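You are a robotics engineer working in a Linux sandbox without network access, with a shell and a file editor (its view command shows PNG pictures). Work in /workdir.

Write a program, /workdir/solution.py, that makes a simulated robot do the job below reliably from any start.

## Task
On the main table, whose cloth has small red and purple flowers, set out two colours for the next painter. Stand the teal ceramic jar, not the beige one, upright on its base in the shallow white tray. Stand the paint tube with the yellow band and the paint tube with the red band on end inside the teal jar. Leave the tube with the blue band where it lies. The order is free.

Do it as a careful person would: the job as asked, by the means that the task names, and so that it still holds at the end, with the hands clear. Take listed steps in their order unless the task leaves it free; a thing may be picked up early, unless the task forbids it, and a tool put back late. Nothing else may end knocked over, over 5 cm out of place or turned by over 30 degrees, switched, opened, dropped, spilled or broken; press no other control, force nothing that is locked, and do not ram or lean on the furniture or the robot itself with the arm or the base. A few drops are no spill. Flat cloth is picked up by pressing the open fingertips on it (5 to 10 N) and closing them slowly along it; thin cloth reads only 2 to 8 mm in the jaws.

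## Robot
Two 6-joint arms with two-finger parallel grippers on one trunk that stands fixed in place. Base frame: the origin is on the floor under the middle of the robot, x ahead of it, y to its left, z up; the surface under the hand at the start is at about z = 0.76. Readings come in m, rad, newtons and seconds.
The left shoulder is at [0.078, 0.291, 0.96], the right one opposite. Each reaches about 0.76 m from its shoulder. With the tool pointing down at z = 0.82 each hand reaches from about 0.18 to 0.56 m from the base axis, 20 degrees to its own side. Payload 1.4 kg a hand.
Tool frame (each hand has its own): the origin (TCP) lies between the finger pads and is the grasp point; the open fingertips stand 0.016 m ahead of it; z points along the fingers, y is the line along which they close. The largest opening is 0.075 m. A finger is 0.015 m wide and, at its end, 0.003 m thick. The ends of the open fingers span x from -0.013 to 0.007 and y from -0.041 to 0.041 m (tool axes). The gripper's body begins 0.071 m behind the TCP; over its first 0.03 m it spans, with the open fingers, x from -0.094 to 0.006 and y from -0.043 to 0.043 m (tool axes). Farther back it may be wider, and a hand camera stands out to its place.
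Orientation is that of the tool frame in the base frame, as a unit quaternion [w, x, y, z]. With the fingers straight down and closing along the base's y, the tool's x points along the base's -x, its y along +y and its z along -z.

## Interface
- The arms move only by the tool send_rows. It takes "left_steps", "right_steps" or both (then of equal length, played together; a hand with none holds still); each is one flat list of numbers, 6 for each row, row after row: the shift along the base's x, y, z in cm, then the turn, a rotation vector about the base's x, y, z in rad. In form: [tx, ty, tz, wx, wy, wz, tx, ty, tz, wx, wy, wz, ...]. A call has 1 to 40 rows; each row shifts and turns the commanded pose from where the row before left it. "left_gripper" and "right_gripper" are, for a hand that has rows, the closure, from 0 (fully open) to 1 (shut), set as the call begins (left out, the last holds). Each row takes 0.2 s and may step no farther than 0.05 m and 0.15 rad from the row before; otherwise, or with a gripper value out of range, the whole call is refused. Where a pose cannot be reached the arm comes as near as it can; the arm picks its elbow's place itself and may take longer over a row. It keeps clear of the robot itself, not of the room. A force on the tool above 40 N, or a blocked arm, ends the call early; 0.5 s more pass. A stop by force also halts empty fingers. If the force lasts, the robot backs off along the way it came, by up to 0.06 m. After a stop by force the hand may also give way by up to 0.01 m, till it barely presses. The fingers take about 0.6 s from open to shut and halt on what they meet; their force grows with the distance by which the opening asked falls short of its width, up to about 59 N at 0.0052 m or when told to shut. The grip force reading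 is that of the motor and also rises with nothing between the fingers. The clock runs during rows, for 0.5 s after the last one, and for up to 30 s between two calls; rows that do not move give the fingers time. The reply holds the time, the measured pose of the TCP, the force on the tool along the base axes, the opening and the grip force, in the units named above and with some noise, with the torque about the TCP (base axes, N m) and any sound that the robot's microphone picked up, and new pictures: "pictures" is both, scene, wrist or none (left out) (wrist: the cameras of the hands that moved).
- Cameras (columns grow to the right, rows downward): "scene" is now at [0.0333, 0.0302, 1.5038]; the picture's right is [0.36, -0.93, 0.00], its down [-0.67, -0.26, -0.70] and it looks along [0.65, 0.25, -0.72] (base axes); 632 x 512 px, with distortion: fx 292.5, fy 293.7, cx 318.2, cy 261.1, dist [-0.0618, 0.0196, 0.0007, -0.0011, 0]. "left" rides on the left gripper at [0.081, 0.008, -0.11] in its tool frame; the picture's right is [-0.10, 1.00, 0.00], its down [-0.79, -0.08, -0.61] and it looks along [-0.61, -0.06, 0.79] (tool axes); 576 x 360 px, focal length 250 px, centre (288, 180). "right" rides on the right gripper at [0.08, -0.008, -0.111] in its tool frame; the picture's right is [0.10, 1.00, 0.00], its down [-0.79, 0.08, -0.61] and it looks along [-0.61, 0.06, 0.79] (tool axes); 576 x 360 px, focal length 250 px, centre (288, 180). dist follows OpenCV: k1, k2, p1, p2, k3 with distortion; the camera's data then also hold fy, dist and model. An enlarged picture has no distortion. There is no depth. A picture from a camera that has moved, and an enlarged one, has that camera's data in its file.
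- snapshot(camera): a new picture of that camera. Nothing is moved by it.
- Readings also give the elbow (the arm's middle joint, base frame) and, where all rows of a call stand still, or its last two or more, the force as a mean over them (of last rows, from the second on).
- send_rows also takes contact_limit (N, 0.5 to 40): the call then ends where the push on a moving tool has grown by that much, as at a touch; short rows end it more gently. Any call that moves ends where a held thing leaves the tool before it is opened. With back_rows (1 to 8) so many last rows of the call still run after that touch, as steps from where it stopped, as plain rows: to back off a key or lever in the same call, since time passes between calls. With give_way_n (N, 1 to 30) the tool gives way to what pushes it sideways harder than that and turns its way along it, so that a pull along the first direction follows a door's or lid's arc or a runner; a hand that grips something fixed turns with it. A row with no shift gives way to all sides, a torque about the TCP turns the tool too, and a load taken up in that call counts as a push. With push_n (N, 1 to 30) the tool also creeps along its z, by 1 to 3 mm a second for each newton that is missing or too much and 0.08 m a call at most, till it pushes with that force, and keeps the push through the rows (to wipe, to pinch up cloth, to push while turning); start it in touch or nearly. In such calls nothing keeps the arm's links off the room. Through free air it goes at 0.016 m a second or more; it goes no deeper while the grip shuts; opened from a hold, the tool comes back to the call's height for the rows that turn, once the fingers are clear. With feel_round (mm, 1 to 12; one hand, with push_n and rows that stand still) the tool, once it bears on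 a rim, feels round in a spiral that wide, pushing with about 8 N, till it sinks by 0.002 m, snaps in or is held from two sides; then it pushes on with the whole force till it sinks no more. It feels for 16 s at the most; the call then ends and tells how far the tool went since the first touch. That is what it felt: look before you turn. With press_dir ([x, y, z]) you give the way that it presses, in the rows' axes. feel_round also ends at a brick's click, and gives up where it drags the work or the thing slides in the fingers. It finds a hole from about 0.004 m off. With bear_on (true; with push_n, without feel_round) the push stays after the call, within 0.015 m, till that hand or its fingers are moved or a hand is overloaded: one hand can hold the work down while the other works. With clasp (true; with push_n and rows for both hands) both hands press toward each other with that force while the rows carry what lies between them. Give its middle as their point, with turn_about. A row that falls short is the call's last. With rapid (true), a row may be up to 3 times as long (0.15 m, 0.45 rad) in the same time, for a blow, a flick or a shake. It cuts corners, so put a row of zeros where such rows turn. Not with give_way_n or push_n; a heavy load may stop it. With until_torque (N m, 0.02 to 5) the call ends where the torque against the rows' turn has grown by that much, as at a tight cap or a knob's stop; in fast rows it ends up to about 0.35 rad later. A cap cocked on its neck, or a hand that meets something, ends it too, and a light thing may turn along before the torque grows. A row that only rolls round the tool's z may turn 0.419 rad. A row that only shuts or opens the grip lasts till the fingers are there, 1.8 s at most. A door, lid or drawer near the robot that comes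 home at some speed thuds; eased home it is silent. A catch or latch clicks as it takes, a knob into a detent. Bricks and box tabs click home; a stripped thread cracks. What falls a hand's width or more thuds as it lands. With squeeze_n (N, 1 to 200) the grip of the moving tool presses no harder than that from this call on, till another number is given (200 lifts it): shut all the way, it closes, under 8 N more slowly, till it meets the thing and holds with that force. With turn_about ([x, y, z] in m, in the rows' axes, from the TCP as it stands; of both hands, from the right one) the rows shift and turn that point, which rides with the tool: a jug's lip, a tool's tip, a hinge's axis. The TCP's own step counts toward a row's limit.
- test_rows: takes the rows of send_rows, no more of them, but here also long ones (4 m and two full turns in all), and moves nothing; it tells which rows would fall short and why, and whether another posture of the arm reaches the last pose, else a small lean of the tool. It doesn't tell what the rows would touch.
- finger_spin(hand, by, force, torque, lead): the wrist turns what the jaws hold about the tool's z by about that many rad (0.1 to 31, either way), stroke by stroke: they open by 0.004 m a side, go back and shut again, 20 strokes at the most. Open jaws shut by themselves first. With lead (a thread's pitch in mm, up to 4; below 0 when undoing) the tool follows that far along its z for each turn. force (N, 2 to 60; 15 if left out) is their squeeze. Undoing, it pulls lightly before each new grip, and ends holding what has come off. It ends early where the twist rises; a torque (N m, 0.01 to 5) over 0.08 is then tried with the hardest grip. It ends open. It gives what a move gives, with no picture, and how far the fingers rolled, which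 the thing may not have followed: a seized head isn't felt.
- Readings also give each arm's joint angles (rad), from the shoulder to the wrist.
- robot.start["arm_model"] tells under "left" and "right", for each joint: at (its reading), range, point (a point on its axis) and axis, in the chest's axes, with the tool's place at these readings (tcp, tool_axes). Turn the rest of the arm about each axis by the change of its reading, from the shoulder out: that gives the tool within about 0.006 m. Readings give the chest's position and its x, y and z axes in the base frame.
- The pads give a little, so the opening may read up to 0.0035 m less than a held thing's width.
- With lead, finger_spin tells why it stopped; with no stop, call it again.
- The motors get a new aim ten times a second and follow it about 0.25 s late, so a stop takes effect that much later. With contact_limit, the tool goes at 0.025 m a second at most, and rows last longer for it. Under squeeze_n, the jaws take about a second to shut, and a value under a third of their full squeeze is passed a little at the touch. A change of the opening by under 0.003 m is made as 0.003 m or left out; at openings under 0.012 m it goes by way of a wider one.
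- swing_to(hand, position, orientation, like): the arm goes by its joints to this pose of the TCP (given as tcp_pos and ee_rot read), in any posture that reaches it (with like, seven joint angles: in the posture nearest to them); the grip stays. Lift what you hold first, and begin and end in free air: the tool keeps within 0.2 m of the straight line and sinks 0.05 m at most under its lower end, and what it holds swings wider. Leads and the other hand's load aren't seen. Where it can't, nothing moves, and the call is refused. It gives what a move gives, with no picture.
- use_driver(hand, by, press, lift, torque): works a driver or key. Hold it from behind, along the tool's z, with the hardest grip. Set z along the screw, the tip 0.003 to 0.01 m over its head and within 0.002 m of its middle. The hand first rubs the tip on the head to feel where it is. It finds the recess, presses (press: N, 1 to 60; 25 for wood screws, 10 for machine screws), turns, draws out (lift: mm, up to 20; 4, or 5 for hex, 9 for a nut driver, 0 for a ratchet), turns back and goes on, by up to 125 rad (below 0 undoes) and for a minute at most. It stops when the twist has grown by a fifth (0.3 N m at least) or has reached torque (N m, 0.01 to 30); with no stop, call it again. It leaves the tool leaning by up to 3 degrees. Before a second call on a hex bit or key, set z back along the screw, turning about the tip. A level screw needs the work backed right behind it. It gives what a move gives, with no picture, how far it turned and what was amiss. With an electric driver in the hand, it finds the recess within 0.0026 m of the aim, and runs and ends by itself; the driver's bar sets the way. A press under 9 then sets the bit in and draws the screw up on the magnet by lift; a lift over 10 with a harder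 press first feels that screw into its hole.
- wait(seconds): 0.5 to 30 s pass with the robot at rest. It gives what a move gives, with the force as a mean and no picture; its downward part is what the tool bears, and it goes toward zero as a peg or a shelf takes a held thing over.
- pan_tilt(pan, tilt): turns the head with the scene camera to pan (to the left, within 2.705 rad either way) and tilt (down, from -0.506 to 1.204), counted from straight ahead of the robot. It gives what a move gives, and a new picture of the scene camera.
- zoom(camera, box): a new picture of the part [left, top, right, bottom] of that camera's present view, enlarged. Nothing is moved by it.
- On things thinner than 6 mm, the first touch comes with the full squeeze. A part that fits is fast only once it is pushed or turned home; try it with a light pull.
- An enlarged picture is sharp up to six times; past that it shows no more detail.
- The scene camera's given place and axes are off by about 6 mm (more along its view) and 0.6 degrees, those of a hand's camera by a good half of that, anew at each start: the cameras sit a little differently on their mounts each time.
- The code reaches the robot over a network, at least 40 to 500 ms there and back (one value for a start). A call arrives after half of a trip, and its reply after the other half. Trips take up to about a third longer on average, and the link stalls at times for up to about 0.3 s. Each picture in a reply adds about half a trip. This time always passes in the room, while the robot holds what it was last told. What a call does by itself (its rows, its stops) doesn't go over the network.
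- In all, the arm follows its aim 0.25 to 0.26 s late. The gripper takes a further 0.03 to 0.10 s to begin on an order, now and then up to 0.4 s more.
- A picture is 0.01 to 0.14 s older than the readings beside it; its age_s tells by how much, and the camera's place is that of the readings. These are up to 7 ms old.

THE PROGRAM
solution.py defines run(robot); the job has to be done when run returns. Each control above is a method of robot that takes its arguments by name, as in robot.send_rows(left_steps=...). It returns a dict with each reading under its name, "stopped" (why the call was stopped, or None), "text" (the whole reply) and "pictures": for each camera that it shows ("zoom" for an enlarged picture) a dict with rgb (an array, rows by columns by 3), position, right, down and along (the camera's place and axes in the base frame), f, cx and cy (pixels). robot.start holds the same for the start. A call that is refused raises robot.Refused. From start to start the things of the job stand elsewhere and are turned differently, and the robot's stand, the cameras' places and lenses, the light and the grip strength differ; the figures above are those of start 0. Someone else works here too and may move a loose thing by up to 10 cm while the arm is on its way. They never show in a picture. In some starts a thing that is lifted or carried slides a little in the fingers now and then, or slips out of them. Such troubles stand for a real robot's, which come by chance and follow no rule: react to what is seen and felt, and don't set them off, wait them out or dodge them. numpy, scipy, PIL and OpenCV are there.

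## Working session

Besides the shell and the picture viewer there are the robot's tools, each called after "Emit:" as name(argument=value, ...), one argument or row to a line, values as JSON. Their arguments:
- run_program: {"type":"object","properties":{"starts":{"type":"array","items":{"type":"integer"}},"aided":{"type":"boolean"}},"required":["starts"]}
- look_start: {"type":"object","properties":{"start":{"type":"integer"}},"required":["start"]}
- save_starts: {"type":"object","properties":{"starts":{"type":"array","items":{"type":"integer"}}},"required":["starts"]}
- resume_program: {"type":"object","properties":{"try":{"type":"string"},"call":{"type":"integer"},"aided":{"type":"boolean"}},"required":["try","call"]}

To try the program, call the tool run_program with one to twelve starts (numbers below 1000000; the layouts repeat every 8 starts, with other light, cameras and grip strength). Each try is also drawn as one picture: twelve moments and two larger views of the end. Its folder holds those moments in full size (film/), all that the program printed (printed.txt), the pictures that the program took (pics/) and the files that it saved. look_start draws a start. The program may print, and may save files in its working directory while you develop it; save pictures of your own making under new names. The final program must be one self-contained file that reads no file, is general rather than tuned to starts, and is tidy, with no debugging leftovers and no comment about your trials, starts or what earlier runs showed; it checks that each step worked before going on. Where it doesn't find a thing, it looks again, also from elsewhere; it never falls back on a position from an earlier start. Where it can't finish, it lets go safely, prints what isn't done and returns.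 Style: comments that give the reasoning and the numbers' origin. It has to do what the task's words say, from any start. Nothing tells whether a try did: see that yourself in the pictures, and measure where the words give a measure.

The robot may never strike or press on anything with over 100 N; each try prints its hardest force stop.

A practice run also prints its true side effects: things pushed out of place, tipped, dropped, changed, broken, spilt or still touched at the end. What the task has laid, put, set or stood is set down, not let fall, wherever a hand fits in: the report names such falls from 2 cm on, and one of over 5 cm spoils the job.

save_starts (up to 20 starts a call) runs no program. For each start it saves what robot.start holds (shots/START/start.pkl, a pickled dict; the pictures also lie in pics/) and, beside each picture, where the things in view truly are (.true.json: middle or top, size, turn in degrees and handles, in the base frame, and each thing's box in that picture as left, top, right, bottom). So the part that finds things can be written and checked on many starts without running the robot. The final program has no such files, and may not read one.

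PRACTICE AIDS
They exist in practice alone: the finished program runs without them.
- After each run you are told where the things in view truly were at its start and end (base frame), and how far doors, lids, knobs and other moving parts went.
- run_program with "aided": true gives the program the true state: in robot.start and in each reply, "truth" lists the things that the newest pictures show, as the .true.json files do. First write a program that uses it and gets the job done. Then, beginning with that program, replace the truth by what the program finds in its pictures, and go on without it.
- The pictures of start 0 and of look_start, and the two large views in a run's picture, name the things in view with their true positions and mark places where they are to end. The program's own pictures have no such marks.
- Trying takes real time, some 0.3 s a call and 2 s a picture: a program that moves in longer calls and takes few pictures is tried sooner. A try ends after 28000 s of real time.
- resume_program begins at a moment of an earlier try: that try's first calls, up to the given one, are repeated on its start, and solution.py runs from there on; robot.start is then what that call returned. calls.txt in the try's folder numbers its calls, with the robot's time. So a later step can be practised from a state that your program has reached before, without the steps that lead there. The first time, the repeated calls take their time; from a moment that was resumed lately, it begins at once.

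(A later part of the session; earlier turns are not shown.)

Emit:
resume_program(
  try="047_start14",
  call=62,
)

```text
start 14: the program ran to its end; ended at 392 s after 221 calls; force stops 0; side effects: table tube broken; picture: runs/059_start14/film.png
truly, at the start (base frame, m): brush jar middle [0.78, 0.16, 0.825], turned 90.0 degrees; white paint tray top [0.58, 0.16, 0.763], turned 90.0 degrees; lemon yellow paint tube middle [0.518, -0.05, 0.771], turned -174.0 degrees; cadmium red paint tube middle [0.518, -0.1, 0.771], turned 178.0 degrees; ultramarine paint tube middle [0.518, -0.149, 0.771], turned 170.0 degrees; drawing pencil middle [0.52, -0.34, 0.764], turned 110.0 degrees; paint tray middle [0.58, 0.16, 0.772], turned 90.0 degrees
truly, at the end (base frame, m): brush jar middle [0.59, 0.158, 0.829], turned 85.0 degrees; white paint tray top [0.58, 0.16, 0.763], turned 90.0 degrees; lemon yellow paint tube middle [0.517, -0.05, 0.772], turned -174.0 degrees; brush jar top [0.59, 0.158, 0.768], turned 85.0 degrees; cadmium red paint tube middle [0.518, -0.1, 0.771], turned 178.0 degrees; ultramarine paint tube middle [0.518, -0.149, 0.771], turned 170.0 degrees; silk flower sprig middle [0.72, -0.05, 0.78], turned 100.0 degrees; paint tray middle [0.58, 0.16, 0.772], turned 90.0 degrees; red ink pad middle [0.74, -0.28, 0.767], turned 90.0 degrees; price card middle [0.68, -0.44, 0.76], turned 90.0 degrees; sold stamp middle [0.88, -0.3, 0.796], turned 90.0 degrees
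7.0 29.0>29.0/0.0 | 6.4 28.6>29.0/0.0 | 5.4 28.6>29.0/0.0 | 4.6 28.4>28.0/0.7 | 3.5 27.5>27.5/3.0 | 5.6 26.9>27.4/4.3 | 6.4 27.0>26.3/8.8 | 5.4 26.9>26.8/0.0 | 5.4 26.4>26.8/0.1 | 4.4 26.4>26.8/0.1 | 4.6 26.2>25.8/0.0 | 6.5 25.3>24.8/0.1 | 5.7 24.1>23.8/0.0 | 4.5 23.3>22.8/0.2 | 6.4 22.4>22.8/0.1 | 3.5 22.3>22.0/1.1 | 6.5 21.5>21.6/3.9 | 6.5 21.1>20.8/0.0 | 5.3 20.5>20.8/0.1 | 3.5 20.3>20.8/0.1 | 6.6 20.2>19.8/0.0 | 4.5 19.3>18.8/0.2 | 5.6 18.2>18.0/1.0 | 6.5 17.5>17.8/4.0 | 6.4 17.4>17.2/11.8 | 6.5 17.6>17.2/11.0 | 6.3 17.8>18.2/0.4 | 3.4 17.8>18.2/0.6 | 6.6 17.6>17.8/2.8 | 5.7 17.1>17.6/5.0 | 3.4 17.2>17.2/11.8 | 6.5 17.6>17.2/11.3 | 4.5 17.6>17.8/3.8 | 5.3 17.4>17.2/11.8 | 6.5 17.6>17.8/3.9 | 5.3 17.4>17.2/11.7 | 4.6 17.5>17.8/3.3 | 3.3 17.3>17.2/11.3 | 6.5 17.6>17.8/3.4 | 6.6 17.2>17.6/5.3 | 4.6 17.0>17.5/5.4 | 4.6 16.9>17.5/5.6 | 3.6 16.9>17.5/6.6 | 3.6 17.9>17.9/2.1 | 4.4 17.4>17.2/11.9 | 4.5 17.6>17.8/3.6 | 3.3 17.3>17.2/12.0 | 5.4 17.8>18.2/0.1 | 5.3 17.9>18.2/0.2 | 6.5 17.7>17.2/10.8 | 4.6 17.6>17.8/3.3 | 5.6 17.2>17.6/4.6 | 4.6 17.0>17.6/5.6 | 4.5 17.1>17.5/0.1 | 4.7 16.8>16.6/0.1 | 3.2 16.2>16.6/0.0 | 6.4 16.2>16.6/0.2 | 3.4 16.0>16.6/0.0 | 5.4 16.1>16.6/0.1 | 5.5 16.0>16.6/0.1 | 6.5 16.1>16.6/0.1 | 4.5 16.0>15.5/0.1 | 4.4 15.0>14.6/0.7 | 4.4 14.3>13.7/11.1 | 4.4 14.3>13.7/11.3 | 5.4 14.3>13.8/11.6 | 6.7 14.1>14.3/3.2 | 6.6 13.7>14.2/4.6 | 6.5 13.7>14.2/5.5 | 5.5 13.6>12.4/49.4 | 5.1 13.1>13.0/12.2 | 4.4 13.6>14.0/0.4 | 6.5 13.5>13.6/3.0 | 6.4 13.2>13.0/12.2 | 4.4 13.5>13.0/11.6 | 4.7 13.3>13.6/2.8 | 6.4 13.2>13.0/12.4 | 6.3 13.7>14.0/0.4 | 4.4 13.6>14.2/0.3 | 6.4 13.8>14.2/0.1 | 7.4 13.7>14.2/0.0 | 5.5 13.6>14.2/0.1 | 4.4 13.7>14.2/0.1 | 6.5 13.7>14.2/0.1 | 7.3 13.8>14.2/0.0 | 4.5 13.6>13.6/3.1 | 4.6 13.0>13.4/4.6 | 5.6 12.9>12.4/57.4 | 5.1 13.1>13.0/12.1 | 4.7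 13.3>13.6/3.4 | 4.6 13.0>13.4/5.0 | 6.4 13.0>12.4/57.5 | 4.2 13.1>13.0/12.4 | 4.7 13.3>13.6/3.1 | 5.6 13.0>13.4/4.8 | 5.7 12.8>13.4/5.4 | 6.4 13.0>12.4/57.8 | 5.1 13.1>12.4/56.4 | 5.4 13.0>12.4/58.2 | 4.4 13.0>12.4/56.7 | 4.5 12.9>13.4/5.7 | 5.7 12.8>13.4/5.4 | 5.7 12.8>13.4/5.8 | 4.6 12.9>13.4/5.5 | 4.7 12.8>13.4/5.6 | 6.3 13.1>12.4/58.2 | 6.5 12.9>13.4/6.0 | 5.6 12.9>13.4/4.9 | 4.3 13.1>12.4/57.1 | 5.4 12.8>13.4/5.8 |
```

```bash
cd /workdir && cat > solution.py <<'E'
import numpy as np
def run(robot):
    z=[0]*6; rng=np.random.default_rng(1)
    def g(w,n,**k):
        r=robot.send_rows(right_steps=z*n,right_gripper=min(1,1-w/75),**k); return r['right_width']*1000,r['right_finger_force']
    a=30; g(40,2,squeeze_n=6)
    for k in range(60):
        w=a-rng.uniform(0.3,0.7); up=rng.uniform(3.5,7)
        o,_=g(w+up,2); b,f=g(w,3)
        print(f"{o-w:.1f} {w:.1f}>{b:.1f}/{f}",end=' | ')
        a=b+(1.0 if f>6.5 else 0)
        if a<21: break
    g(35,3)
E
```

```text
(no output)
```

Emit:
resume_program(
  try="047_start14",
  call=62,
)

```text
start 14: the program ran to its end; ended at 182 s after 58 calls; force stops 0; side effects: table tube broken; picture: runs/060_start14/film.png
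truly, at the start (base frame, m): brush jar middle [0.78, 0.16, 0.825], turned 90.0 degrees; white paint tray top [0.58, 0.16, 0.763], turned 90.0 degrees; lemon yellow paint tube middle [0.518, -0.05, 0.771], turned -174.0 degrees; cadmium red paint tube middle [0.518, -0.1, 0.771], turned 178.0 degrees; ultramarine paint tube middle [0.518, -0.149, 0.771], turned 170.0 degrees; drawing pencil middle [0.52, -0.34, 0.764], turned 110.0 degrees; paint tray middle [0.58, 0.16, 0.772], turned 90.0 degrees
truly, at the end (base frame, m): brush jar middle [0.59, 0.158, 0.829], turned 85.0 degrees; white paint tray top [0.58, 0.16, 0.763], turned 90.0 degrees; lemon yellow paint tube middle [0.518, -0.05, 0.772], turned -174.0 degrees; brush jar top [0.59, 0.158, 0.768], turned 85.0 degrees; cadmium red paint tube middle [0.518, -0.1, 0.771], turned 178.0 degrees; ultramarine paint tube middle [0.518, -0.149, 0.771], turned 170.0 degrees; silk flower sprig middle [0.72, -0.05, 0.78], turned 100.0 degrees; paint tray middle [0.58, 0.16, 0.772], turned 90.0 degrees; red ink pad middle [0.74, -0.28, 0.767], turned 90.0 degrees; price card middle [0.68, -0.44, 0.76], turned 90.0 degrees; sold stamp middle [0.88, -0.3, 0.796], turned 90.0 degrees
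5.9 29.5>28.4/0.0 | 7.4 28.0>28.4/0.1 | 5.4 28.0>29.4/0.2 | 4.6 28.8>27.7/1.9 | 3.5 27.2>27.4/4.5 | 5.6 26.8>26.9/8.9 | 6.3 27.5>28.0/0.1 | 5.4 27.6>29.0/0.0 | 4.4 28.6>29.0/0.1 | 4.4 28.6>29.0/0.1 | 4.6 28.4>27.6/1.2 | 6.5 27.1>27.4/4.1 | 5.6 26.7>27.2/4.1 | 4.5 26.7>26.6/0.1 | 6.6 26.2>25.7/0.0 | 3.5 25.2>24.7/0.1 | 6.5 24.2>23.8/0.0 | 6.5 23.3>22.7/0.1 | 5.3 22.4>23.8/0.0 | 3.3 23.3>22.7/0.1 | 6.6 22.1>22.0/1.4 | 4.5 21.5>21.1/11.6 | 5.6 21.5>21.4/7.5 | 6.5 21.9>21.8/2.7 | 6.4 21.4>21.7/5.0 | 6.6 21.1>21.1/0.0 | 6.4 20.7>21.4/0.0 | 3.4 21.0>20.4/0.1 |
```

```bash
cd /workdir && cat > solution.py <<'E'
import numpy as np
def run(robot):
    z=[0]*6; rng=np.random.default_rng(1)
    def g(w,n,**k):
        r=robot.send_rows(right_steps=z*n,right_gripper=min(1,1-w/75),**k); return r['right_width']*1000,r['right_finger_force']
    top=29
    for k in range(45):
        for w in np.arange(top,14,-0.4):
            g(w+3.5,2); a,f=g(w,3)
            if f>2.5: break
        top=w+0.8+rng.uniform(0,0.4)
        r=robot.send_rows(right_steps=z*4)
        print(f"{w:.1f}:{a:.1f}/{f}" + (f">{r['right_width']*1000:.1f}/{r['right_finger_force']}" if abs(r['right_width']*1000-a)>0.15 else ''),end=' | ')
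        g(40,3)
        if a<19: break
E
```

```text
(no output)
```

Emit:
resume_program(
  try="047_start14",
  call=62,
)

```text
start 14: the program ran to its end; ended at 275 s after 140 calls; force stops 0; side effects: table tube broken; picture: runs/061_start14/film.png
truly, at the start (base frame, m): brush jar middle [0.78, 0.16, 0.825], turned 90.0 degrees; white paint tray top [0.58, 0.16, 0.763], turned 90.0 degrees; lemon yellow paint tube middle [0.518, -0.05, 0.771], turned -174.0 degrees; cadmium red paint tube middle [0.518, -0.1, 0.771], turned 178.0 degrees; ultramarine paint tube middle [0.518, -0.149, 0.771], turned 170.0 degrees; drawing pencil middle [0.52, -0.34, 0.764], turned 110.0 degrees; paint tray middle [0.58, 0.16, 0.772], turned 90.0 degrees
truly, at the end (base frame, m): brush jar middle [0.59, 0.158, 0.829], turned 85.0 degrees; white paint tray top [0.58, 0.16, 0.763], turned 90.0 degrees; lemon yellow paint tube middle [0.518, -0.05, 0.772], turned -174.0 degrees; brush jar top [0.59, 0.158, 0.768], turned 85.0 degrees; cadmium red paint tube middle [0.518, -0.1, 0.771], turned 178.0 degrees; ultramarine paint tube middle [0.518, -0.149, 0.771], turned 170.0 degrees; silk flower sprig middle [0.72, -0.05, 0.78], turned 100.0 degrees; paint tray middle [0.58, 0.16, 0.772], turned 90.0 degrees; red ink pad middle [0.74, -0.28, 0.767], turned 90.0 degrees; price card middle [0.68, -0.44, 0.76], turned 90.0 degrees; sold stamp middle [0.88, -0.3, 0.796], turned 90.0 degrees
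27.4:27.6/3.1 | 27.2:27.5/3.9 | 27.2:27.5/3.8 | 27.2:27.4/3.7 | 27.2:26.4/8.7 | 26.9:27.0/2.9 | 26.7:26.9/3.8 | 26.6:26.9/4.0 | 26.8:25.9/9.1 | 18.2:18.5/3.4 |
```

```bash
cd /workdir && cat > solution.py <<'E'
import numpy as np
def run(robot):
    z=[0]*6
    def g(w,n,**k):
        r=robot.send_rows(right_steps=z*n,right_gripper=min(1,1-w/75),**k); return r['right_width']*1000,r['right_finger_force'],r['t']
    def size():
        p=robot.zoom(camera='right',box=[200,120,376,230])['pictures']['zoom']['rgb'].astype(int)
        y=(np.minimum(p[...,0],p[...,1])-p[...,2]>45); return int(np.percentile(y.sum(1)[y.sum(1)>20],80))
    print(size())
    for k in range(50):
        o=g(33.5,2); a=g(29,3)
        print(f"{size()}" + (f"({a[0]:.1f}/{a[1]})" if abs(a[0]-29)>0.6 or a[1]>0.6 else ''),end=' ')
    print('\ntouch')
    for k in range(40):
        a=g(27.3,3); s1=size(); o=g(40,3); s2=size(); g(31,2)
        print(f"{a[0]:.1f}/{a[1]} {s1},{s2}",end=' | ')
        if a[1]<0.5 and k>3 and s2<0.9*s0: break
        if k==0: s0=s2
E
```

```text
(no output)
```

Emit:
resume_program(
  try="047_start14",
  call=62,
)

```text
start 14: the program ran to its end; ended at 419 s after 351 calls; force stops 0; side effects: none; picture: runs/062_start14/film.png
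truly, at the start (base frame, m): brush jar middle [0.78, 0.16, 0.825], turned 90.0 degrees; white paint tray top [0.58, 0.16, 0.763], turned 90.0 degrees; lemon yellow paint tube middle [0.518, -0.05, 0.771], turned -174.0 degrees; cadmium red paint tube middle [0.518, -0.1, 0.771], turned 178.0 degrees; ultramarine paint tube middle [0.518, -0.149, 0.771], turned 170.0 degrees; drawing pencil middle [0.52, -0.34, 0.764], turned 110.0 degrees; paint tray middle [0.58, 0.16, 0.772], turned 90.0 degrees
truly, at the end (base frame, m): brush jar middle [0.59, 0.158, 0.829], turned 85.0 degrees; white paint tray top [0.58, 0.16, 0.763], turned 90.0 degrees; lemon yellow paint tube middle [0.517, -0.047, 0.772], turned -173.0 degrees; brush jar top [0.59, 0.158, 0.768], turned 85.0 degrees; cadmium red paint tube middle [0.518, -0.1, 0.771], turned 178.0 degrees; ultramarine paint tube middle [0.518, -0.149, 0.771], turned 170.0 degrees; silk flower sprig middle [0.72, -0.05, 0.78], turned 100.0 degrees; paint tray middle [0.58, 0.16, 0.772], turned 90.0 degrees; red ink pad middle [0.74, -0.28, 0.767], turned 90.0 degrees; price card middle [0.68, -0.44, 0.76], turned 90.0 degrees; sold stamp middle [0.88, -0.3, 0.796], turned 90.0 degrees
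91
79 79 79 78 79 80 76 77 74 73 72 78 81 74 69 73 73 73 77 71 75 71 70 70 73 72 70 74 74 72 72 77 75 74 73 73 78 71 77 74 73 73 70 74 78 78 77 79 80 80 
touch
28.7/0.0 76,84 | 26.3/8.5 73,90 | 27.4/0.7 70,84 | 27.4/0.3 74,82 | 27.4/0.3 72,87 | 27.4/0.0 73,85 | 27.4/0.2 70,86 | 27.4/0.0 79,85 | 27.4/0.1 78,86 | 27.4/0.2 75,83 | 27.4/0.2 72,87 | 27.4/0.0 74,87 | 27.4/0.0 76,86 | 27.4/0.0 69,88 | 27.4/0.0 73,85 | 27.4/0.0 79,91 | 27.4/0.0 74,89 | 27.4/0.0 78,89 | 27.4/0.0 68,87 | 27.4/0.0 80,86 | 27.4/0.0 72,84 | 27.4/0.1 75,82 | 27.4/0.1 75,90 | 27.4/0.0 80,88 | 27.4/0.1 76,86 | 27.4/0.1 74,88 | 27.4/0.0 78,84 | 27.5/0.1 74,86 | 27.5/0.0 75,85 | 27.5/0.0 76,85 | 27.5/0.0 70,88 | 27.5/0.0 76,84 | 27.5/0.1 75,83 | 27.5/0.1 74,85 | 27.5/0.1 77,87 | 27.5/0.0 70,87 | 27.5/0.1 79,85 | 27.5/0.0 73,87 | 27.5/0.1 79,87 | 27.5/0.0 72,85 |
```

```bash
cd /workdir && cat > rig.py <<'E'
import numpy as np
z=[0]*6
class Rig:
    def __init__(s,robot): s.r=robot; s.top=29
    def g(s,w,n=3,**k):
        r=s.r.send_rows(right_steps=z*n,right_gripper=min(1,1-w/75),**k); return round(r['right_width']*1000,1),r['right_finger_force']
    def size(s):
        p=s.r.zoom(camera='right',box=[200,120,376,230])['pictures']['zoom']['rgb'].astype(int)
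        y=(np.minimum(p[...,0],p[...,1])-p[...,2]>22); rows=np.flatnonzero(y.sum(1)>20)
        ext=[np.ptp(np.percentile(np.flatnonzero(y[r]),[2,98])) for r in rows]
        return int(np.percentile(ext,75))
    def touch(s,least=2.5):
        for w in np.arange(s.top,12,-0.4):
            s.g(w+3.5,2); a,f=s.g(w)
            if f>least: break
        s.top=w+(0.8 if f>6.5 else 0)
        return a,f
E
cat rig.py - > solution.py <<'E'
def run(robot):
    R=Rig(robot); print(R.size())
    for k in range(40):
        a,f=R.touch(); R.g(40); print(f"{a}/{f} {R.size()}",end=' | ')
        if a<16: break
E
```

```text
(no output)
```

Emit:
resume_program(
  try="047_start14",
  call=62,
)

```text
start 14: the program ran to its end; ended at 270 s after 149 calls; force stops 0; side effects: table tube broken; picture: runs/063_start14/film.png
truly, at the start (base frame, m): brush jar middle [0.78, 0.16, 0.825], turned 90.0 degrees; white paint tray top [0.58, 0.16, 0.763], turned 90.0 degrees; lemon yellow paint tube middle [0.518, -0.05, 0.771], turned -174.0 degrees; cadmium red paint tube middle [0.518, -0.1, 0.771], turned 178.0 degrees; ultramarine paint tube middle [0.518, -0.149, 0.771], turned 170.0 degrees; drawing pencil middle [0.52, -0.34, 0.764], turned 110.0 degrees; paint tray middle [0.58, 0.16, 0.772], turned 90.0 degrees
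truly, at the end (base frame, m): brush jar middle [0.59, 0.158, 0.829], turned 85.0 degrees; white paint tray top [0.58, 0.16, 0.763], turned 90.0 degrees; lemon yellow paint tube middle [0.518, -0.05, 0.772], turned -174.0 degrees; brush jar top [0.59, 0.158, 0.768], turned 85.0 degrees; cadmium red paint tube middle [0.518, -0.1, 0.771], turned 178.0 degrees; ultramarine paint tube middle [0.518, -0.149, 0.771], turned 170.0 degrees; silk flower sprig middle [0.72, -0.05, 0.78], turned 100.0 degrees; paint tray middle [0.58, 0.16, 0.772], turned 90.0 degrees; red ink pad middle [0.74, -0.28, 0.767], turned 90.0 degrees; price card middle [0.68, -0.44, 0.76], turned 90.0 degrees; sold stamp middle [0.88, -0.3, 0.796], turned 90.0 degrees
140
27.6/3.1 139 | 27.5/4.4 139 | 21.5/2.9 107 | 21.4/3.7 108 | 20.8/11.1 106 | 21.5/3.5 106 | 18.5/3.6 93 | 17.9/11.1 92 | 18.6/3.2 93 | 17.9/11.5 92 | 18.6/3.0 93 | 17.9/11.5 92 | 18.6/3.5 93 | 17.9/11.8 91 | 18.6/2.8 92 | 17.9/11.3 92 | 15.1/40.6 73 |
```

```bash
cd /workdir && cat mk.sh && wc -l src/*.py && cat src/a_base.py src/d_arm.py
```

```text
cd /workdir; cat src/[a-e]_*.py > clean.py; if [ "$1" = final ]; then cp clean.py solution.py; else cat clean.py src/z_dev.py > solution.py; fi; python3 -c "import solution"
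   84 src/a_base.py
  162 src/b_view.py
  290 src/c_things.py
  405 src/d_arm.py
  597 src/e_job.py
   29 src/z_dev.py
 1567 total
import copy
import itertools

import cv2
import numpy as np
from scipy.ndimage import grey_closing
from scipy.optimize import least_squares
from scipy.spatial import cKDTree
from scipy.spatial.transform import Rotation

TABLE = 0.76                      # height of the cloth, from the robot's data sheet
UP = np.array([0.0, 0.0, 1.0])
HANDS = ("left", "right")
deg = np.radians
norm = np.linalg.norm


class Retry(Exception):
    """A step did not work out; the table is looked at afresh before another go."""


# ---------------------------------------------------------------- geometry

def unit(v):
    return np.asarray(v, float) / norm(v)


def turn(rotvec):
    return cv2.Rodrigues(np.asarray(rotvec, float))[0]


def rotvec(R):
    return Rotation.from_matrix(R).as_rotvec()


def heading(angle):
    return np.array([np.cos(angle), np.sin(angle), 0.0])


def bearing(v):
    return np.arctan2(v[1], v[0])


def aligning(direction, to):
    """The least turn that brings one direction onto another."""
    return Rotation.align_vectors([to], [direction])[0].as_matrix()


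class Pose:
    """A place p and axes R (columns). a @ b chains poses; a(points) maps points."""

    def __init__(self, p=(0, 0, 0), R=np.eye(3)):
        self.p, self.R = np.array(p, float), np.array(R, float)

    def __call__(self, points):
        return np.asarray(points, float) @ self.R.T + self.p

    def __matmul__(self, other):
        return Pose(self(other.p), self.R @ other.R)

    def inv(self):
        return Pose(-self.R.T @ self.p, self.R.T)

    def moved(self, shift, spin=(0, 0, 0)):
        return Pose(self.p + shift, turn(spin) @ self.R)

    def plus(self, step):
        return self.moved(step[:3], step[3:])

    def minus(self, other):
        """The shift and turn (base axes) that lead from other to this pose."""
        return np.r_[self.p - other.p, rotvec(self.R @ other.R.T)]


def tool_axes(azimuth, tilt, side=0.0):
    """Fingers down, swung by tilt towards azimuth and by side round that direction."""
    return turn(UP * azimuth) @ turn([side, 0, 0]) @ turn([0, -tilt, 0]) @ np.diag([-1.0, 1, -1])


def ring(radius, z, count=48):
    a = np.linspace(0, 2 * np.pi, count, endpoint=False)
    return np.c_[radius * np.cos(a), radius * np.sin(a), np.full(count, z)]


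# ---------------------------------------------------------------- the arms

OPEN = 0.075
TIP = np.array([0.001, 0, 0.016])         # middle of the fingers' ends, in the tool frame
TIP_CORNER = np.array([0.007, 0, 0.016])  # their corner on the camera's side


def finger_points(opening):
    """The fingers' edges in the tool frame, as enlarged side views show them.

    A finger is a wedge: straight on the camera's side, sloping at 45 degrees on the
    other, and a quarter of its length thick.
    """
    back = np.linspace(0, 0.075, 16)      # distance from the tip
    points = [np.c_[0.007 - across * (0.012 + back),
                    sign * (opening / 2 + outer * (0.0025 + 0.25 * back)), TIP[2] - back]
              for across in np.linspace(0, 1, 5) for outer in (0, 1) for sign in (-1, 1)]
    return np.vstack(points)


def body_points():
    """The gripper's body, the wrist and the camera, in the tool frame."""
    boxes = (((-0.094, -0.043, -0.101), (0.006, 0.043, -0.071)),
             ((-0.125, -0.035, -0.2), (0.02, 0.035, -0.14)),
             ((0.0, -0.015, -0.125), (0.07, 0.015, -0.11)),
             ((0.066, -0.02, -0.125), (0.095, 0.02, -0.097)))
    return np.vstack([list(itertools.product(*np.linspace(a, b, 5).T)) for a, b in boxes])


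BODY = body_points()


def eased(rows):
    """Shares of a way that begin and end gently, and step no faster than `rows` even ones."""
    return (1 - np.cos(np.linspace(0, np.pi, int(rows * np.pi / 2) + 1)[1:])) / 2


class Arm:
    """One arm: its kinematics, and what is known of how far its readings are off."""

    JOINTS = [0, 1, 3, 4, 5, 6]     # the third of the seven readings is a dummy
    ELBOW = 2
    STIFFNESS = np.array([80, 80, 80, 10, 10, 10])     # N m a radian, by the sag under a load

    def __init__(self, start, side):
        self.side, self.sign = side, 1 if side == "left" else -1
        model = start["arm_model"][side]
        chest = Pose(start["chest position"], np.transpose(start["chest axes"]))
        self.zero = np.array(model["at"])[self.JOINTS]
        self.low, self.high = np.array(model["range"])[self.JOINTS].T
        # The forearm has a crook: the arm is straight where the elbow reads 0.24. Near
        # that, a millimetre of reach swings the joints about and the hand jumps.
        self.low[self.ELBOW] = 0.4
        self.axes = np.array([unit(chest.R @ model["axis"][j]) for j in self.JOINTS])
        self.points = chest(model["point"])[self.JOINTS]
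        self.home = chest @ Pose(model["tcp"],
                                 Rotation.from_matrix(np.transpose(model["tool_axes"])).as_matrix())
        self.sightings = []          # (joint angles, true pose minus reading)
        self.read(start)
        self.command = self.reading
        self.given_mount = self.reading.inv() @ View(start["pictures"][side]).pose
        self.mount = self.given_mount
        self.load = None             # the thing in the fingers ...
        self.hold = None             # ... its pose in the tool frame ...
        self.sure = False            # ... and whether that can be relied on

    def read(self, reply):
        w, x, y, z = reply[self.side + "_ee_rot"]
        self.reading = Pose(reply[self.side + "_tcp_pos"],
                            Rotation.from_quat([x, y, z, w]).as_matrix())
        self.q = np.array(reply[self.side + "_joint angles"])[self.JOINTS]
        self.width = reply[self.side + "_width"]
        self.grip_force = reply[self.side + "_finger_force"]

    def forward(self, q):
        """The tool's pose at joint angles q, and its Jacobian."""
        link, axes, points = Pose(), [], []
        for axis, point, angle in zip(self.axes, self.points, q - self.zero):
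            axes.append(link.R @ axis)
            points.append(link(point))
            R = turn(axis * angle)
            link = link @ Pose(point - R @ point, R)
        tool = link @ self.home
        return tool, np.c_[np.cross(axes, tool.p - np.array(points)), axes].T

    def inverse(self, pose, q=None):
        """The joint angles that come nearest to a pose, and how far short they fall."""
        if q is None:
            swing = (self.azimuth(pose.p) - self.azimuth(self.home.p)) * self.axes[0, 2]
            q = np.array([self.zero[0] + swing, 0.7, 1.4, 0.4, 1.57, 0.0])
        weight = np.array([1, 1, 1, 0.2, 0.2, 0.2])      # a radian counts as 0.2 m
        for _ in range(60):
            tool, J = self.forward(q)
            miss, J = pose.minus(tool) * weight, J * weight[:, None]
            if norm(miss) < 1e-4:
                break
            step = J.T @ np.linalg.solve(J @ J.T + (2e-5 + 0.02 * norm(miss)) * np.eye(6), miss)
            q = np.clip(q + step * min(1, 0.5 / np.abs(step).max()),
                        self.low + 0.01, self.high - 0.01)
        return q, norm(miss)

    def azimuth(self, point):
        return bearing(point - self.points[0])

    def distance(self, point):
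        return norm((point - self.points[0])[:2])

    def reaches(self, pose, bend=0.6):
        """Whether the true pose can be taken, with enough bend of the elbow to correct it."""
        q, short = self.inverse(self.as_read(pose))
        return (short < 5e-4 and q[self.ELBOW] > bend
                and min((q - self.low).min(), (self.high - q).min()) > 0.06)

    def error_causes(self, q):
        """What each cause of error does to the tool's pose at q, at its usual size."""
        tool, J = self.forward(q)
        zero, one = np.zeros((3, 3)), np.eye(3)
        return np.hstack([
            J * [0.008, 0.008, 0.008, 0.012, 0.012, 0.012],         # joints' zeros
            J * J[2] * 0.03,                                        # sag, with gravity's lever
            np.vstack([tool.R, zero]) * 0.004, np.vstack([zero, tool.R]) * 0.05,   # the hand's seat
            np.vstack([one, zero]) * 0.01,                          # the map's shift ...
            np.r_[np.cross(UP, tool.p), UP][:, None] * 0.01])       # ... and turn

    def error(self, q):
        """True pose minus reading at q: a Gaussian process over all the sightings."""
        if not self.sightings:
            return np.zeros(6)
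        angles = np.array([s[0] for s in self.sightings] + [q])
        causes = np.vstack([self.error_causes(a) for a in angles])
        # What the causes leave over: 1.5 mm and 0.3 degrees, alike within half a radian.
        rest = np.diag(np.repeat([0.0015, 0.005], 3) ** 2)
        alike = np.exp(-((angles[:, None] - angles) ** 2).sum(2) / 0.5)
        cover = causes @ causes.T + np.kron(alike, rest)
        # The joints' play has changed since the older sightings: the last one counts most.
        noise = np.kron(np.diag([0.5] * (len(self.sightings) - 1) + [0.01]), rest)
        seen = np.concatenate([s[1] for s in self.sightings])
        return cover[-6:, :-6] @ np.linalg.solve(cover[:-6, :-6] + noise, seen)

    def sighted(self, camera, reading, q):
        """Takes note of where the hand's camera truly was at a reading."""
        error = (camera @ self.mount.inv()).minus(reading)
        # Sightings from nearly the same posture are replaced; the newest ten suffice.
        self.sightings = [s for s in self.sightings if norm(s[0] - q) > 0.15][-9:] + [(q, error)]

    def tool(self):
        """The tool's true pose."""
        return self.reading.plus(self.error(self.q))

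    def as_read(self, pose):
        """What the readings will say when the tool truly has this pose."""
        q = self.inverse(pose)[0]
        q = self.inverse(pose.plus(-self.error(q)), q)[0]      # the errors go by the read angles
        return pose.plus(-self.error(q))

    def opening(self, width):
        """The order that opens the fingers so far."""
        return {self.side + "_gripper": float(np.clip(1 - width / OPEN, 0, 1))}

    def aims(self):
        """The joint angles of the commanded pose."""
        return self.inverse(self.command, self.q)[0]

    def points_at_risk(self):
        """The hand and what it holds, in the tool frame."""
        load = [self.hold(self.load.surface()[::3])] if self.load else []
        return np.vstack([finger_points(self.width)[::2], BODY, *load])

    def take(self, thing):
        """Notes that the fingers hold a thing, which is where it was last seen."""
        self.load, self.hold, self.sure = thing, self.tool().inv() @ thing.pose, True

    def off_middle(self, tube):
        """How far a tube's axis passes from the middle between the pads, along their line."""
        pose = self.tool().inv() @ tube.pose
        return pose([pose.inv()(TIP)[0], 0, 0])[1]

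    def holds(self):
        """Whether the fingers press on something other than each other."""
        return self.width > 0.002 and self.grip_force > 0.8

    def fit_mount(self, views):
        """Shifts the camera's given mount so that the open fingertips lie where it sees them."""
        # The fingers stand still in the pictures; only they are dark in all of them.
        grey = np.max([view.rgb.max(2) for view in views], 0)
        view, rays = copy.copy(views[0]), []
        view.pose = self.mount
        for sign in (-1, 1):
            x, y = view.project([0, sign * OPEN / 2, TIP[2]]).astype(int) - 30
            crop = cv2.resize(grey[y:y + 90, x:x + 60], None, fx=4, fy=4,
                              interpolation=cv2.INTER_CUBIC)
            dark, light = np.percentile(crop, (8, 80))
            _, labels, stats, _ = cv2.connectedComponentsWithStats(
                (crop < 0.6 * dark + 0.4 * light).astype(np.uint8))
            rows, columns = np.nonzero(labels == 1 + np.argmax(stats[1:, cv2.CC_STAT_AREA]))
            rays.append(view.rays([x + (columns[rows < rows.min() + 8].mean() - 1.5) / 4,
                                   y + (rows.min() - 2) / 4]))
        # The tips' middles are the opening and a finger's thickness apart: that gives the range.
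        far = np.linalg.lstsq(np.c_[-rays[0], rays[1]], [0, OPEN + 0.004, 0], rcond=None)[0]
        seen = self.mount.p + (far[0] * rays[0] + far[1] * rays[1]) / 2
        # The camera sees the tips' corners; blur takes 1.5 mm off them.
        shift = TIP_CORNER - [0.0005, 0, 0.0015] - seen
        print("  mount", self.side, np.round(shift * 1000, 1))
        if norm(shift) < 0.025:       # five times the usual error: beyond it, a false sighting
            self.mount = self.mount.moved(shift)


class Body:
    """The robot's controls, in true poses: moves, grips and located pictures."""

    def __init__(self, robot, things):
        self.robot, self.things = robot, things
        self.arms = [Arm(robot.start, side) for side in HANDS]
        self.overview = View(robot.start["pictures"]["scene"])
        self.scene_error = np.zeros(6)
        self.cloth = None

    def note(self, reply):
        for arm in self.arms:
            arm.read(reply)
        return reply

    def play(self, paths, **options):
        """Sends the arms' commands through lists of poses. Returns why it stopped, if it did."""
        length = max(map(len, paths.values()))
        rows = {arm: [] for arm in paths}
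        for k in range(length):
            poses = {arm: path[min(k, len(path) - 1)] for arm, path in paths.items()}
            steps = {arm: pose.minus(arm.command) for arm, pose in poses.items()}
            # A row may step 0.05 m and 0.15 rad at the most.
            parts = 1 + int(max(max(norm(s[:3]) / 0.048, norm(s[3:]) / 0.145)
                                for s in steps.values()))
            for arm in paths:
                rows[arm] += [steps[arm] * [100, 100, 100, 1, 1, 1] / parts] * parts
                arm.command = poses[arm]
        for first in range(0, len(rows[arm]), 40):
            steps = {arm.side + "_steps": np.ravel(rows[arm][first:first + 40]).tolist()
                     for arm in paths}
            reply = self.note(self.robot.send_rows(**steps, **options))
            if reply["stopped"] or "out of reach" in reply["text"]:
                for arm in paths:
                    arm.command = arm.reading
                print("  stopped", reply["stopped"] or "out of reach")
                return reply["stopped"] or "out of reach"
        return None

    def move(self, paths, **options):
        stopped = self.play(paths, **options)
        if stopped:
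            raise Retry(f"a move ended early ({stopped})")

    def clearance(self, points, but=()):
        """The least distance from points to the things that lie or stand on the table."""
        but = [*but, *(arm.load for arm in self.arms)]
        others = [t.pose(t.surface()) for t in self.things if t.pose is not None and t not in but]
        if not others:
            return 0.1
        return min(cKDTree(np.vstack(others)).query(points, distance_upper_bound=0.1)[0].min(), 0.1)

    def route(self, arm, goal, step):
        """Rows that turn the joints evenly, in an arc as high as the things ask for.

        A straight line, instead, may run a joint into its end.
        """
        start, end = arm.aims(), arm.inverse(arm.as_read(goal))[0]
        midway, hand = (start + end) / 2, arm.points_at_risk()

        def poses(shares):
            return [arm.forward(start + (end - start) * k + 4 * k * (1 - k) * bulge)[0]
                    for k in shares]

        for lift in (0, 0.04, 0.08, 0.14):
            bulge = arm.inverse(arm.forward(midway)[0].moved(UP * lift), midway)[0] - midway
            fine = poses(np.linspace(0, 1, 21))
            swept = [pose.plus(arm.error(midway))(hand) for pose in fine[::2]]
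            gaps = [min(self.clearance(points), points[:, 2].min() - TABLE) for points in swept]
            # The hand trails its command by a centimetre or two.
            if min(gaps) > min(0.035, 0.9 * gaps[0], 0.9 * gaps[-1]):
                break
        print("  route", arm.side, lift, np.round([gaps[0], min(gaps), gaps[-1]], 3))
        rate = np.array([b.minus(a) for a, b in zip(fine, fine[1:])]) * 20
        # A row of `step` metres may turn by 3.5 times as many radians.
        rows = max(norm(rate[:, :3], axis=1).max(), norm(rate[:, 3:], axis=1).max() / 3.5) / step
        return poses(eased(rows + 1))

    def travel(self, goals, **options):
        """A long move through the air, of one arm or both; slower with a load."""
        self.move({arm: self.route(arm, goal, 0.025 if arm.load else 0.038)
                   for arm, goal in goals.items()}, **options)

    def line(self, arm, goal, step=0.012):
        """A straight move. The joints' aims keep their lead, which carries the load."""
        lead = arm.aims() - arm.q
        change = arm.as_read(goal).minus(arm.reading)
        rows = int(max(norm(change[:3]), norm(change[3:]) / 4) / step) + 1
        path, start, q = [], arm.forward(arm.q)[0], arm.q
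        for share in eased(rows):
            q = arm.inverse(start.plus(change * share), q)[0]
            path.append(arm.forward(np.clip(q + lead, arm.low, arm.high))[0])
        # A stretched arm swings on for about a second, by more than its readings show.
        self.move({arm: path + path[-1:] * (5 if q[arm.ELBOW] < 0.8 else 1)})

    def settle(self, arm, goal, within=0.002, step=0.012, tries=5):
        """A straight move, repeated till the joints' friction leaves it close enough."""
        for attempt in range(tries):
            miss = goal.minus(arm.tool())
            if norm(miss[:3]) < within and norm(miss[3:]) < deg(2.5):
                break
            # Later corrections are damped: a sticking joint breaks loose with a jump.
            self.line(arm, arm.tool().plus(miss * (0.7 if attempt else 1)), step)
        return norm(goal.p - arm.tool().p)

    def home_in(self, arm, aim, within, rounds=5):
        """Moves to the pose that aim() takes from a new picture, till one shows it reached.

        The joints have play, so the readings alone do not tell where a small move has ended.
        """
        for _ in range(rounds):
            goal = aim()
            print("  off", (1000 * (arm.tool().p - goal.p)).round(1))
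            if norm(goal.p - arm.tool().p) < within:
                return
            self.settle(arm, goal, 0.8 * within, 0.008)
        if norm(aim().p - arm.tool().p) > 2 * within:
            raise Retry("the hand does not get to its place")

    def rise(self, arm, height, step=0.012):
        """Lifts till the hand has truly risen: friction swallows up to 3 cm of a move."""
        goal = arm.tool().moved(UP * (height + 0.006))
        for _ in range(8):       # at full stretch the hand can rise only if it draws back, too
            if arm.inverse(arm.as_read(goal))[0][arm.ELBOW] < 0.8:
                goal = goal.moved(-0.005 * heading(arm.azimuth(goal.p)))
        for _ in range(5):
            if goal.p[2] - arm.tool().p[2] < 0.012:
                return
            self.line(arm, goal, step)
        raise Retry("the hand does not rise")

    def back_off(self, arm):
        """Draws the open fingers straight back from what lies between them."""
        self.line(arm, arm.tool().moved(-0.07 * arm.tool().R[:, 2]), 0.015)

    def bear(self, arm, weight):
        """Winds the soft joints up to carry a weight, or unwinds them, with the hand at rest."""
        aims, lead = arm.aims(), arm.forward(arm.q)[1][2] * weight / arm.STIFFNESS
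        self.move({arm: [arm.forward(np.clip(aims + lead * k, arm.low, arm.high))[0]
                         for k in np.linspace(0.2, 1, 5)]})

    def grip(self, arm, opening):
        """Sets the fingers' opening, standing still while they move (1.1 s at the worst)."""
        self.play({arm: [arm.command] * 3}, **arm.opening(opening))

    def pinch(self, arm, tube, widest):
        """Closes on a tube by half millimetres, till it is held with 4.5 to 9 N.

        Foil caves in at about 12 N, and jaws that are told to shut pass any set limit at the
        touch. A set opening is safe: the force grows by only 4 N a millimetre.
        """
        for width in np.arange(widest, widest - 0.01, -0.0005):
            self.grip(arm, width + 0.0035)      # a change of under 3 mm is not made as asked
            self.grip(arm, width)
            if arm.grip_force > 4.5:
                print("  pinch", width.round(4), arm.width, arm.grip_force)
                arm.take(tube)
                arm.hold.p[1] -= arm.off_middle(tube)      # closing has centred it
                return
        raise Retry(f"the fingers got no hold on the {tube.name}")

    def turn_head(self, pan, tilt):
        reply = self.note(self.robot.pan_tilt(pan=pan, tilt=tilt))
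        self.overview = self.scene_view(reply["pictures"]["scene"])

    def scene_view(self, picture):
        view = View(picture)
        view.pose = view.pose.plus(self.scene_error)
        return view

    def enlarge(self, camera, whole, point, half):
        """An enlarged picture of the part within half metres of a point."""
        width, height = whole.size
        x = np.clip(half / whole.pixel_size(point), width / 12, width / 2 - 1)
        y = x * height / width
        u, v = np.clip(whole.project(point), (x, y), (width - x, height - y))
        box = [int(u - x), int(v - y), int(u + x), int(v + y)]
        return self.robot.zoom(camera=camera, box=box)["pictures"]["zoom"]

    def scene(self, point, half):
        return self.scene_view(self.enlarge("scene", self.overview, point, half))

    def hand_view(self, arm):
        """A picture from a hand's camera, located by the cloth where enough of it shows."""
        view = View(self.robot.snapshot(camera=arm.side)["pictures"][arm.side])
        arm.reading = view.pose @ arm.given_mount.inv()      # newer than the last move's
        view.pose = arm.tool() @ arm.mount
        view.matches = self.cloth.locate(view)
        if view.matches:
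            arm.sighted(view.pose, arm.reading, arm.q)
        return view

    def hand_closeup(self, arm, whole, point, half):
        view = View(self.enlarge(arm.side, whole, point, half))
        view.pose = whole.pose
        return view
```

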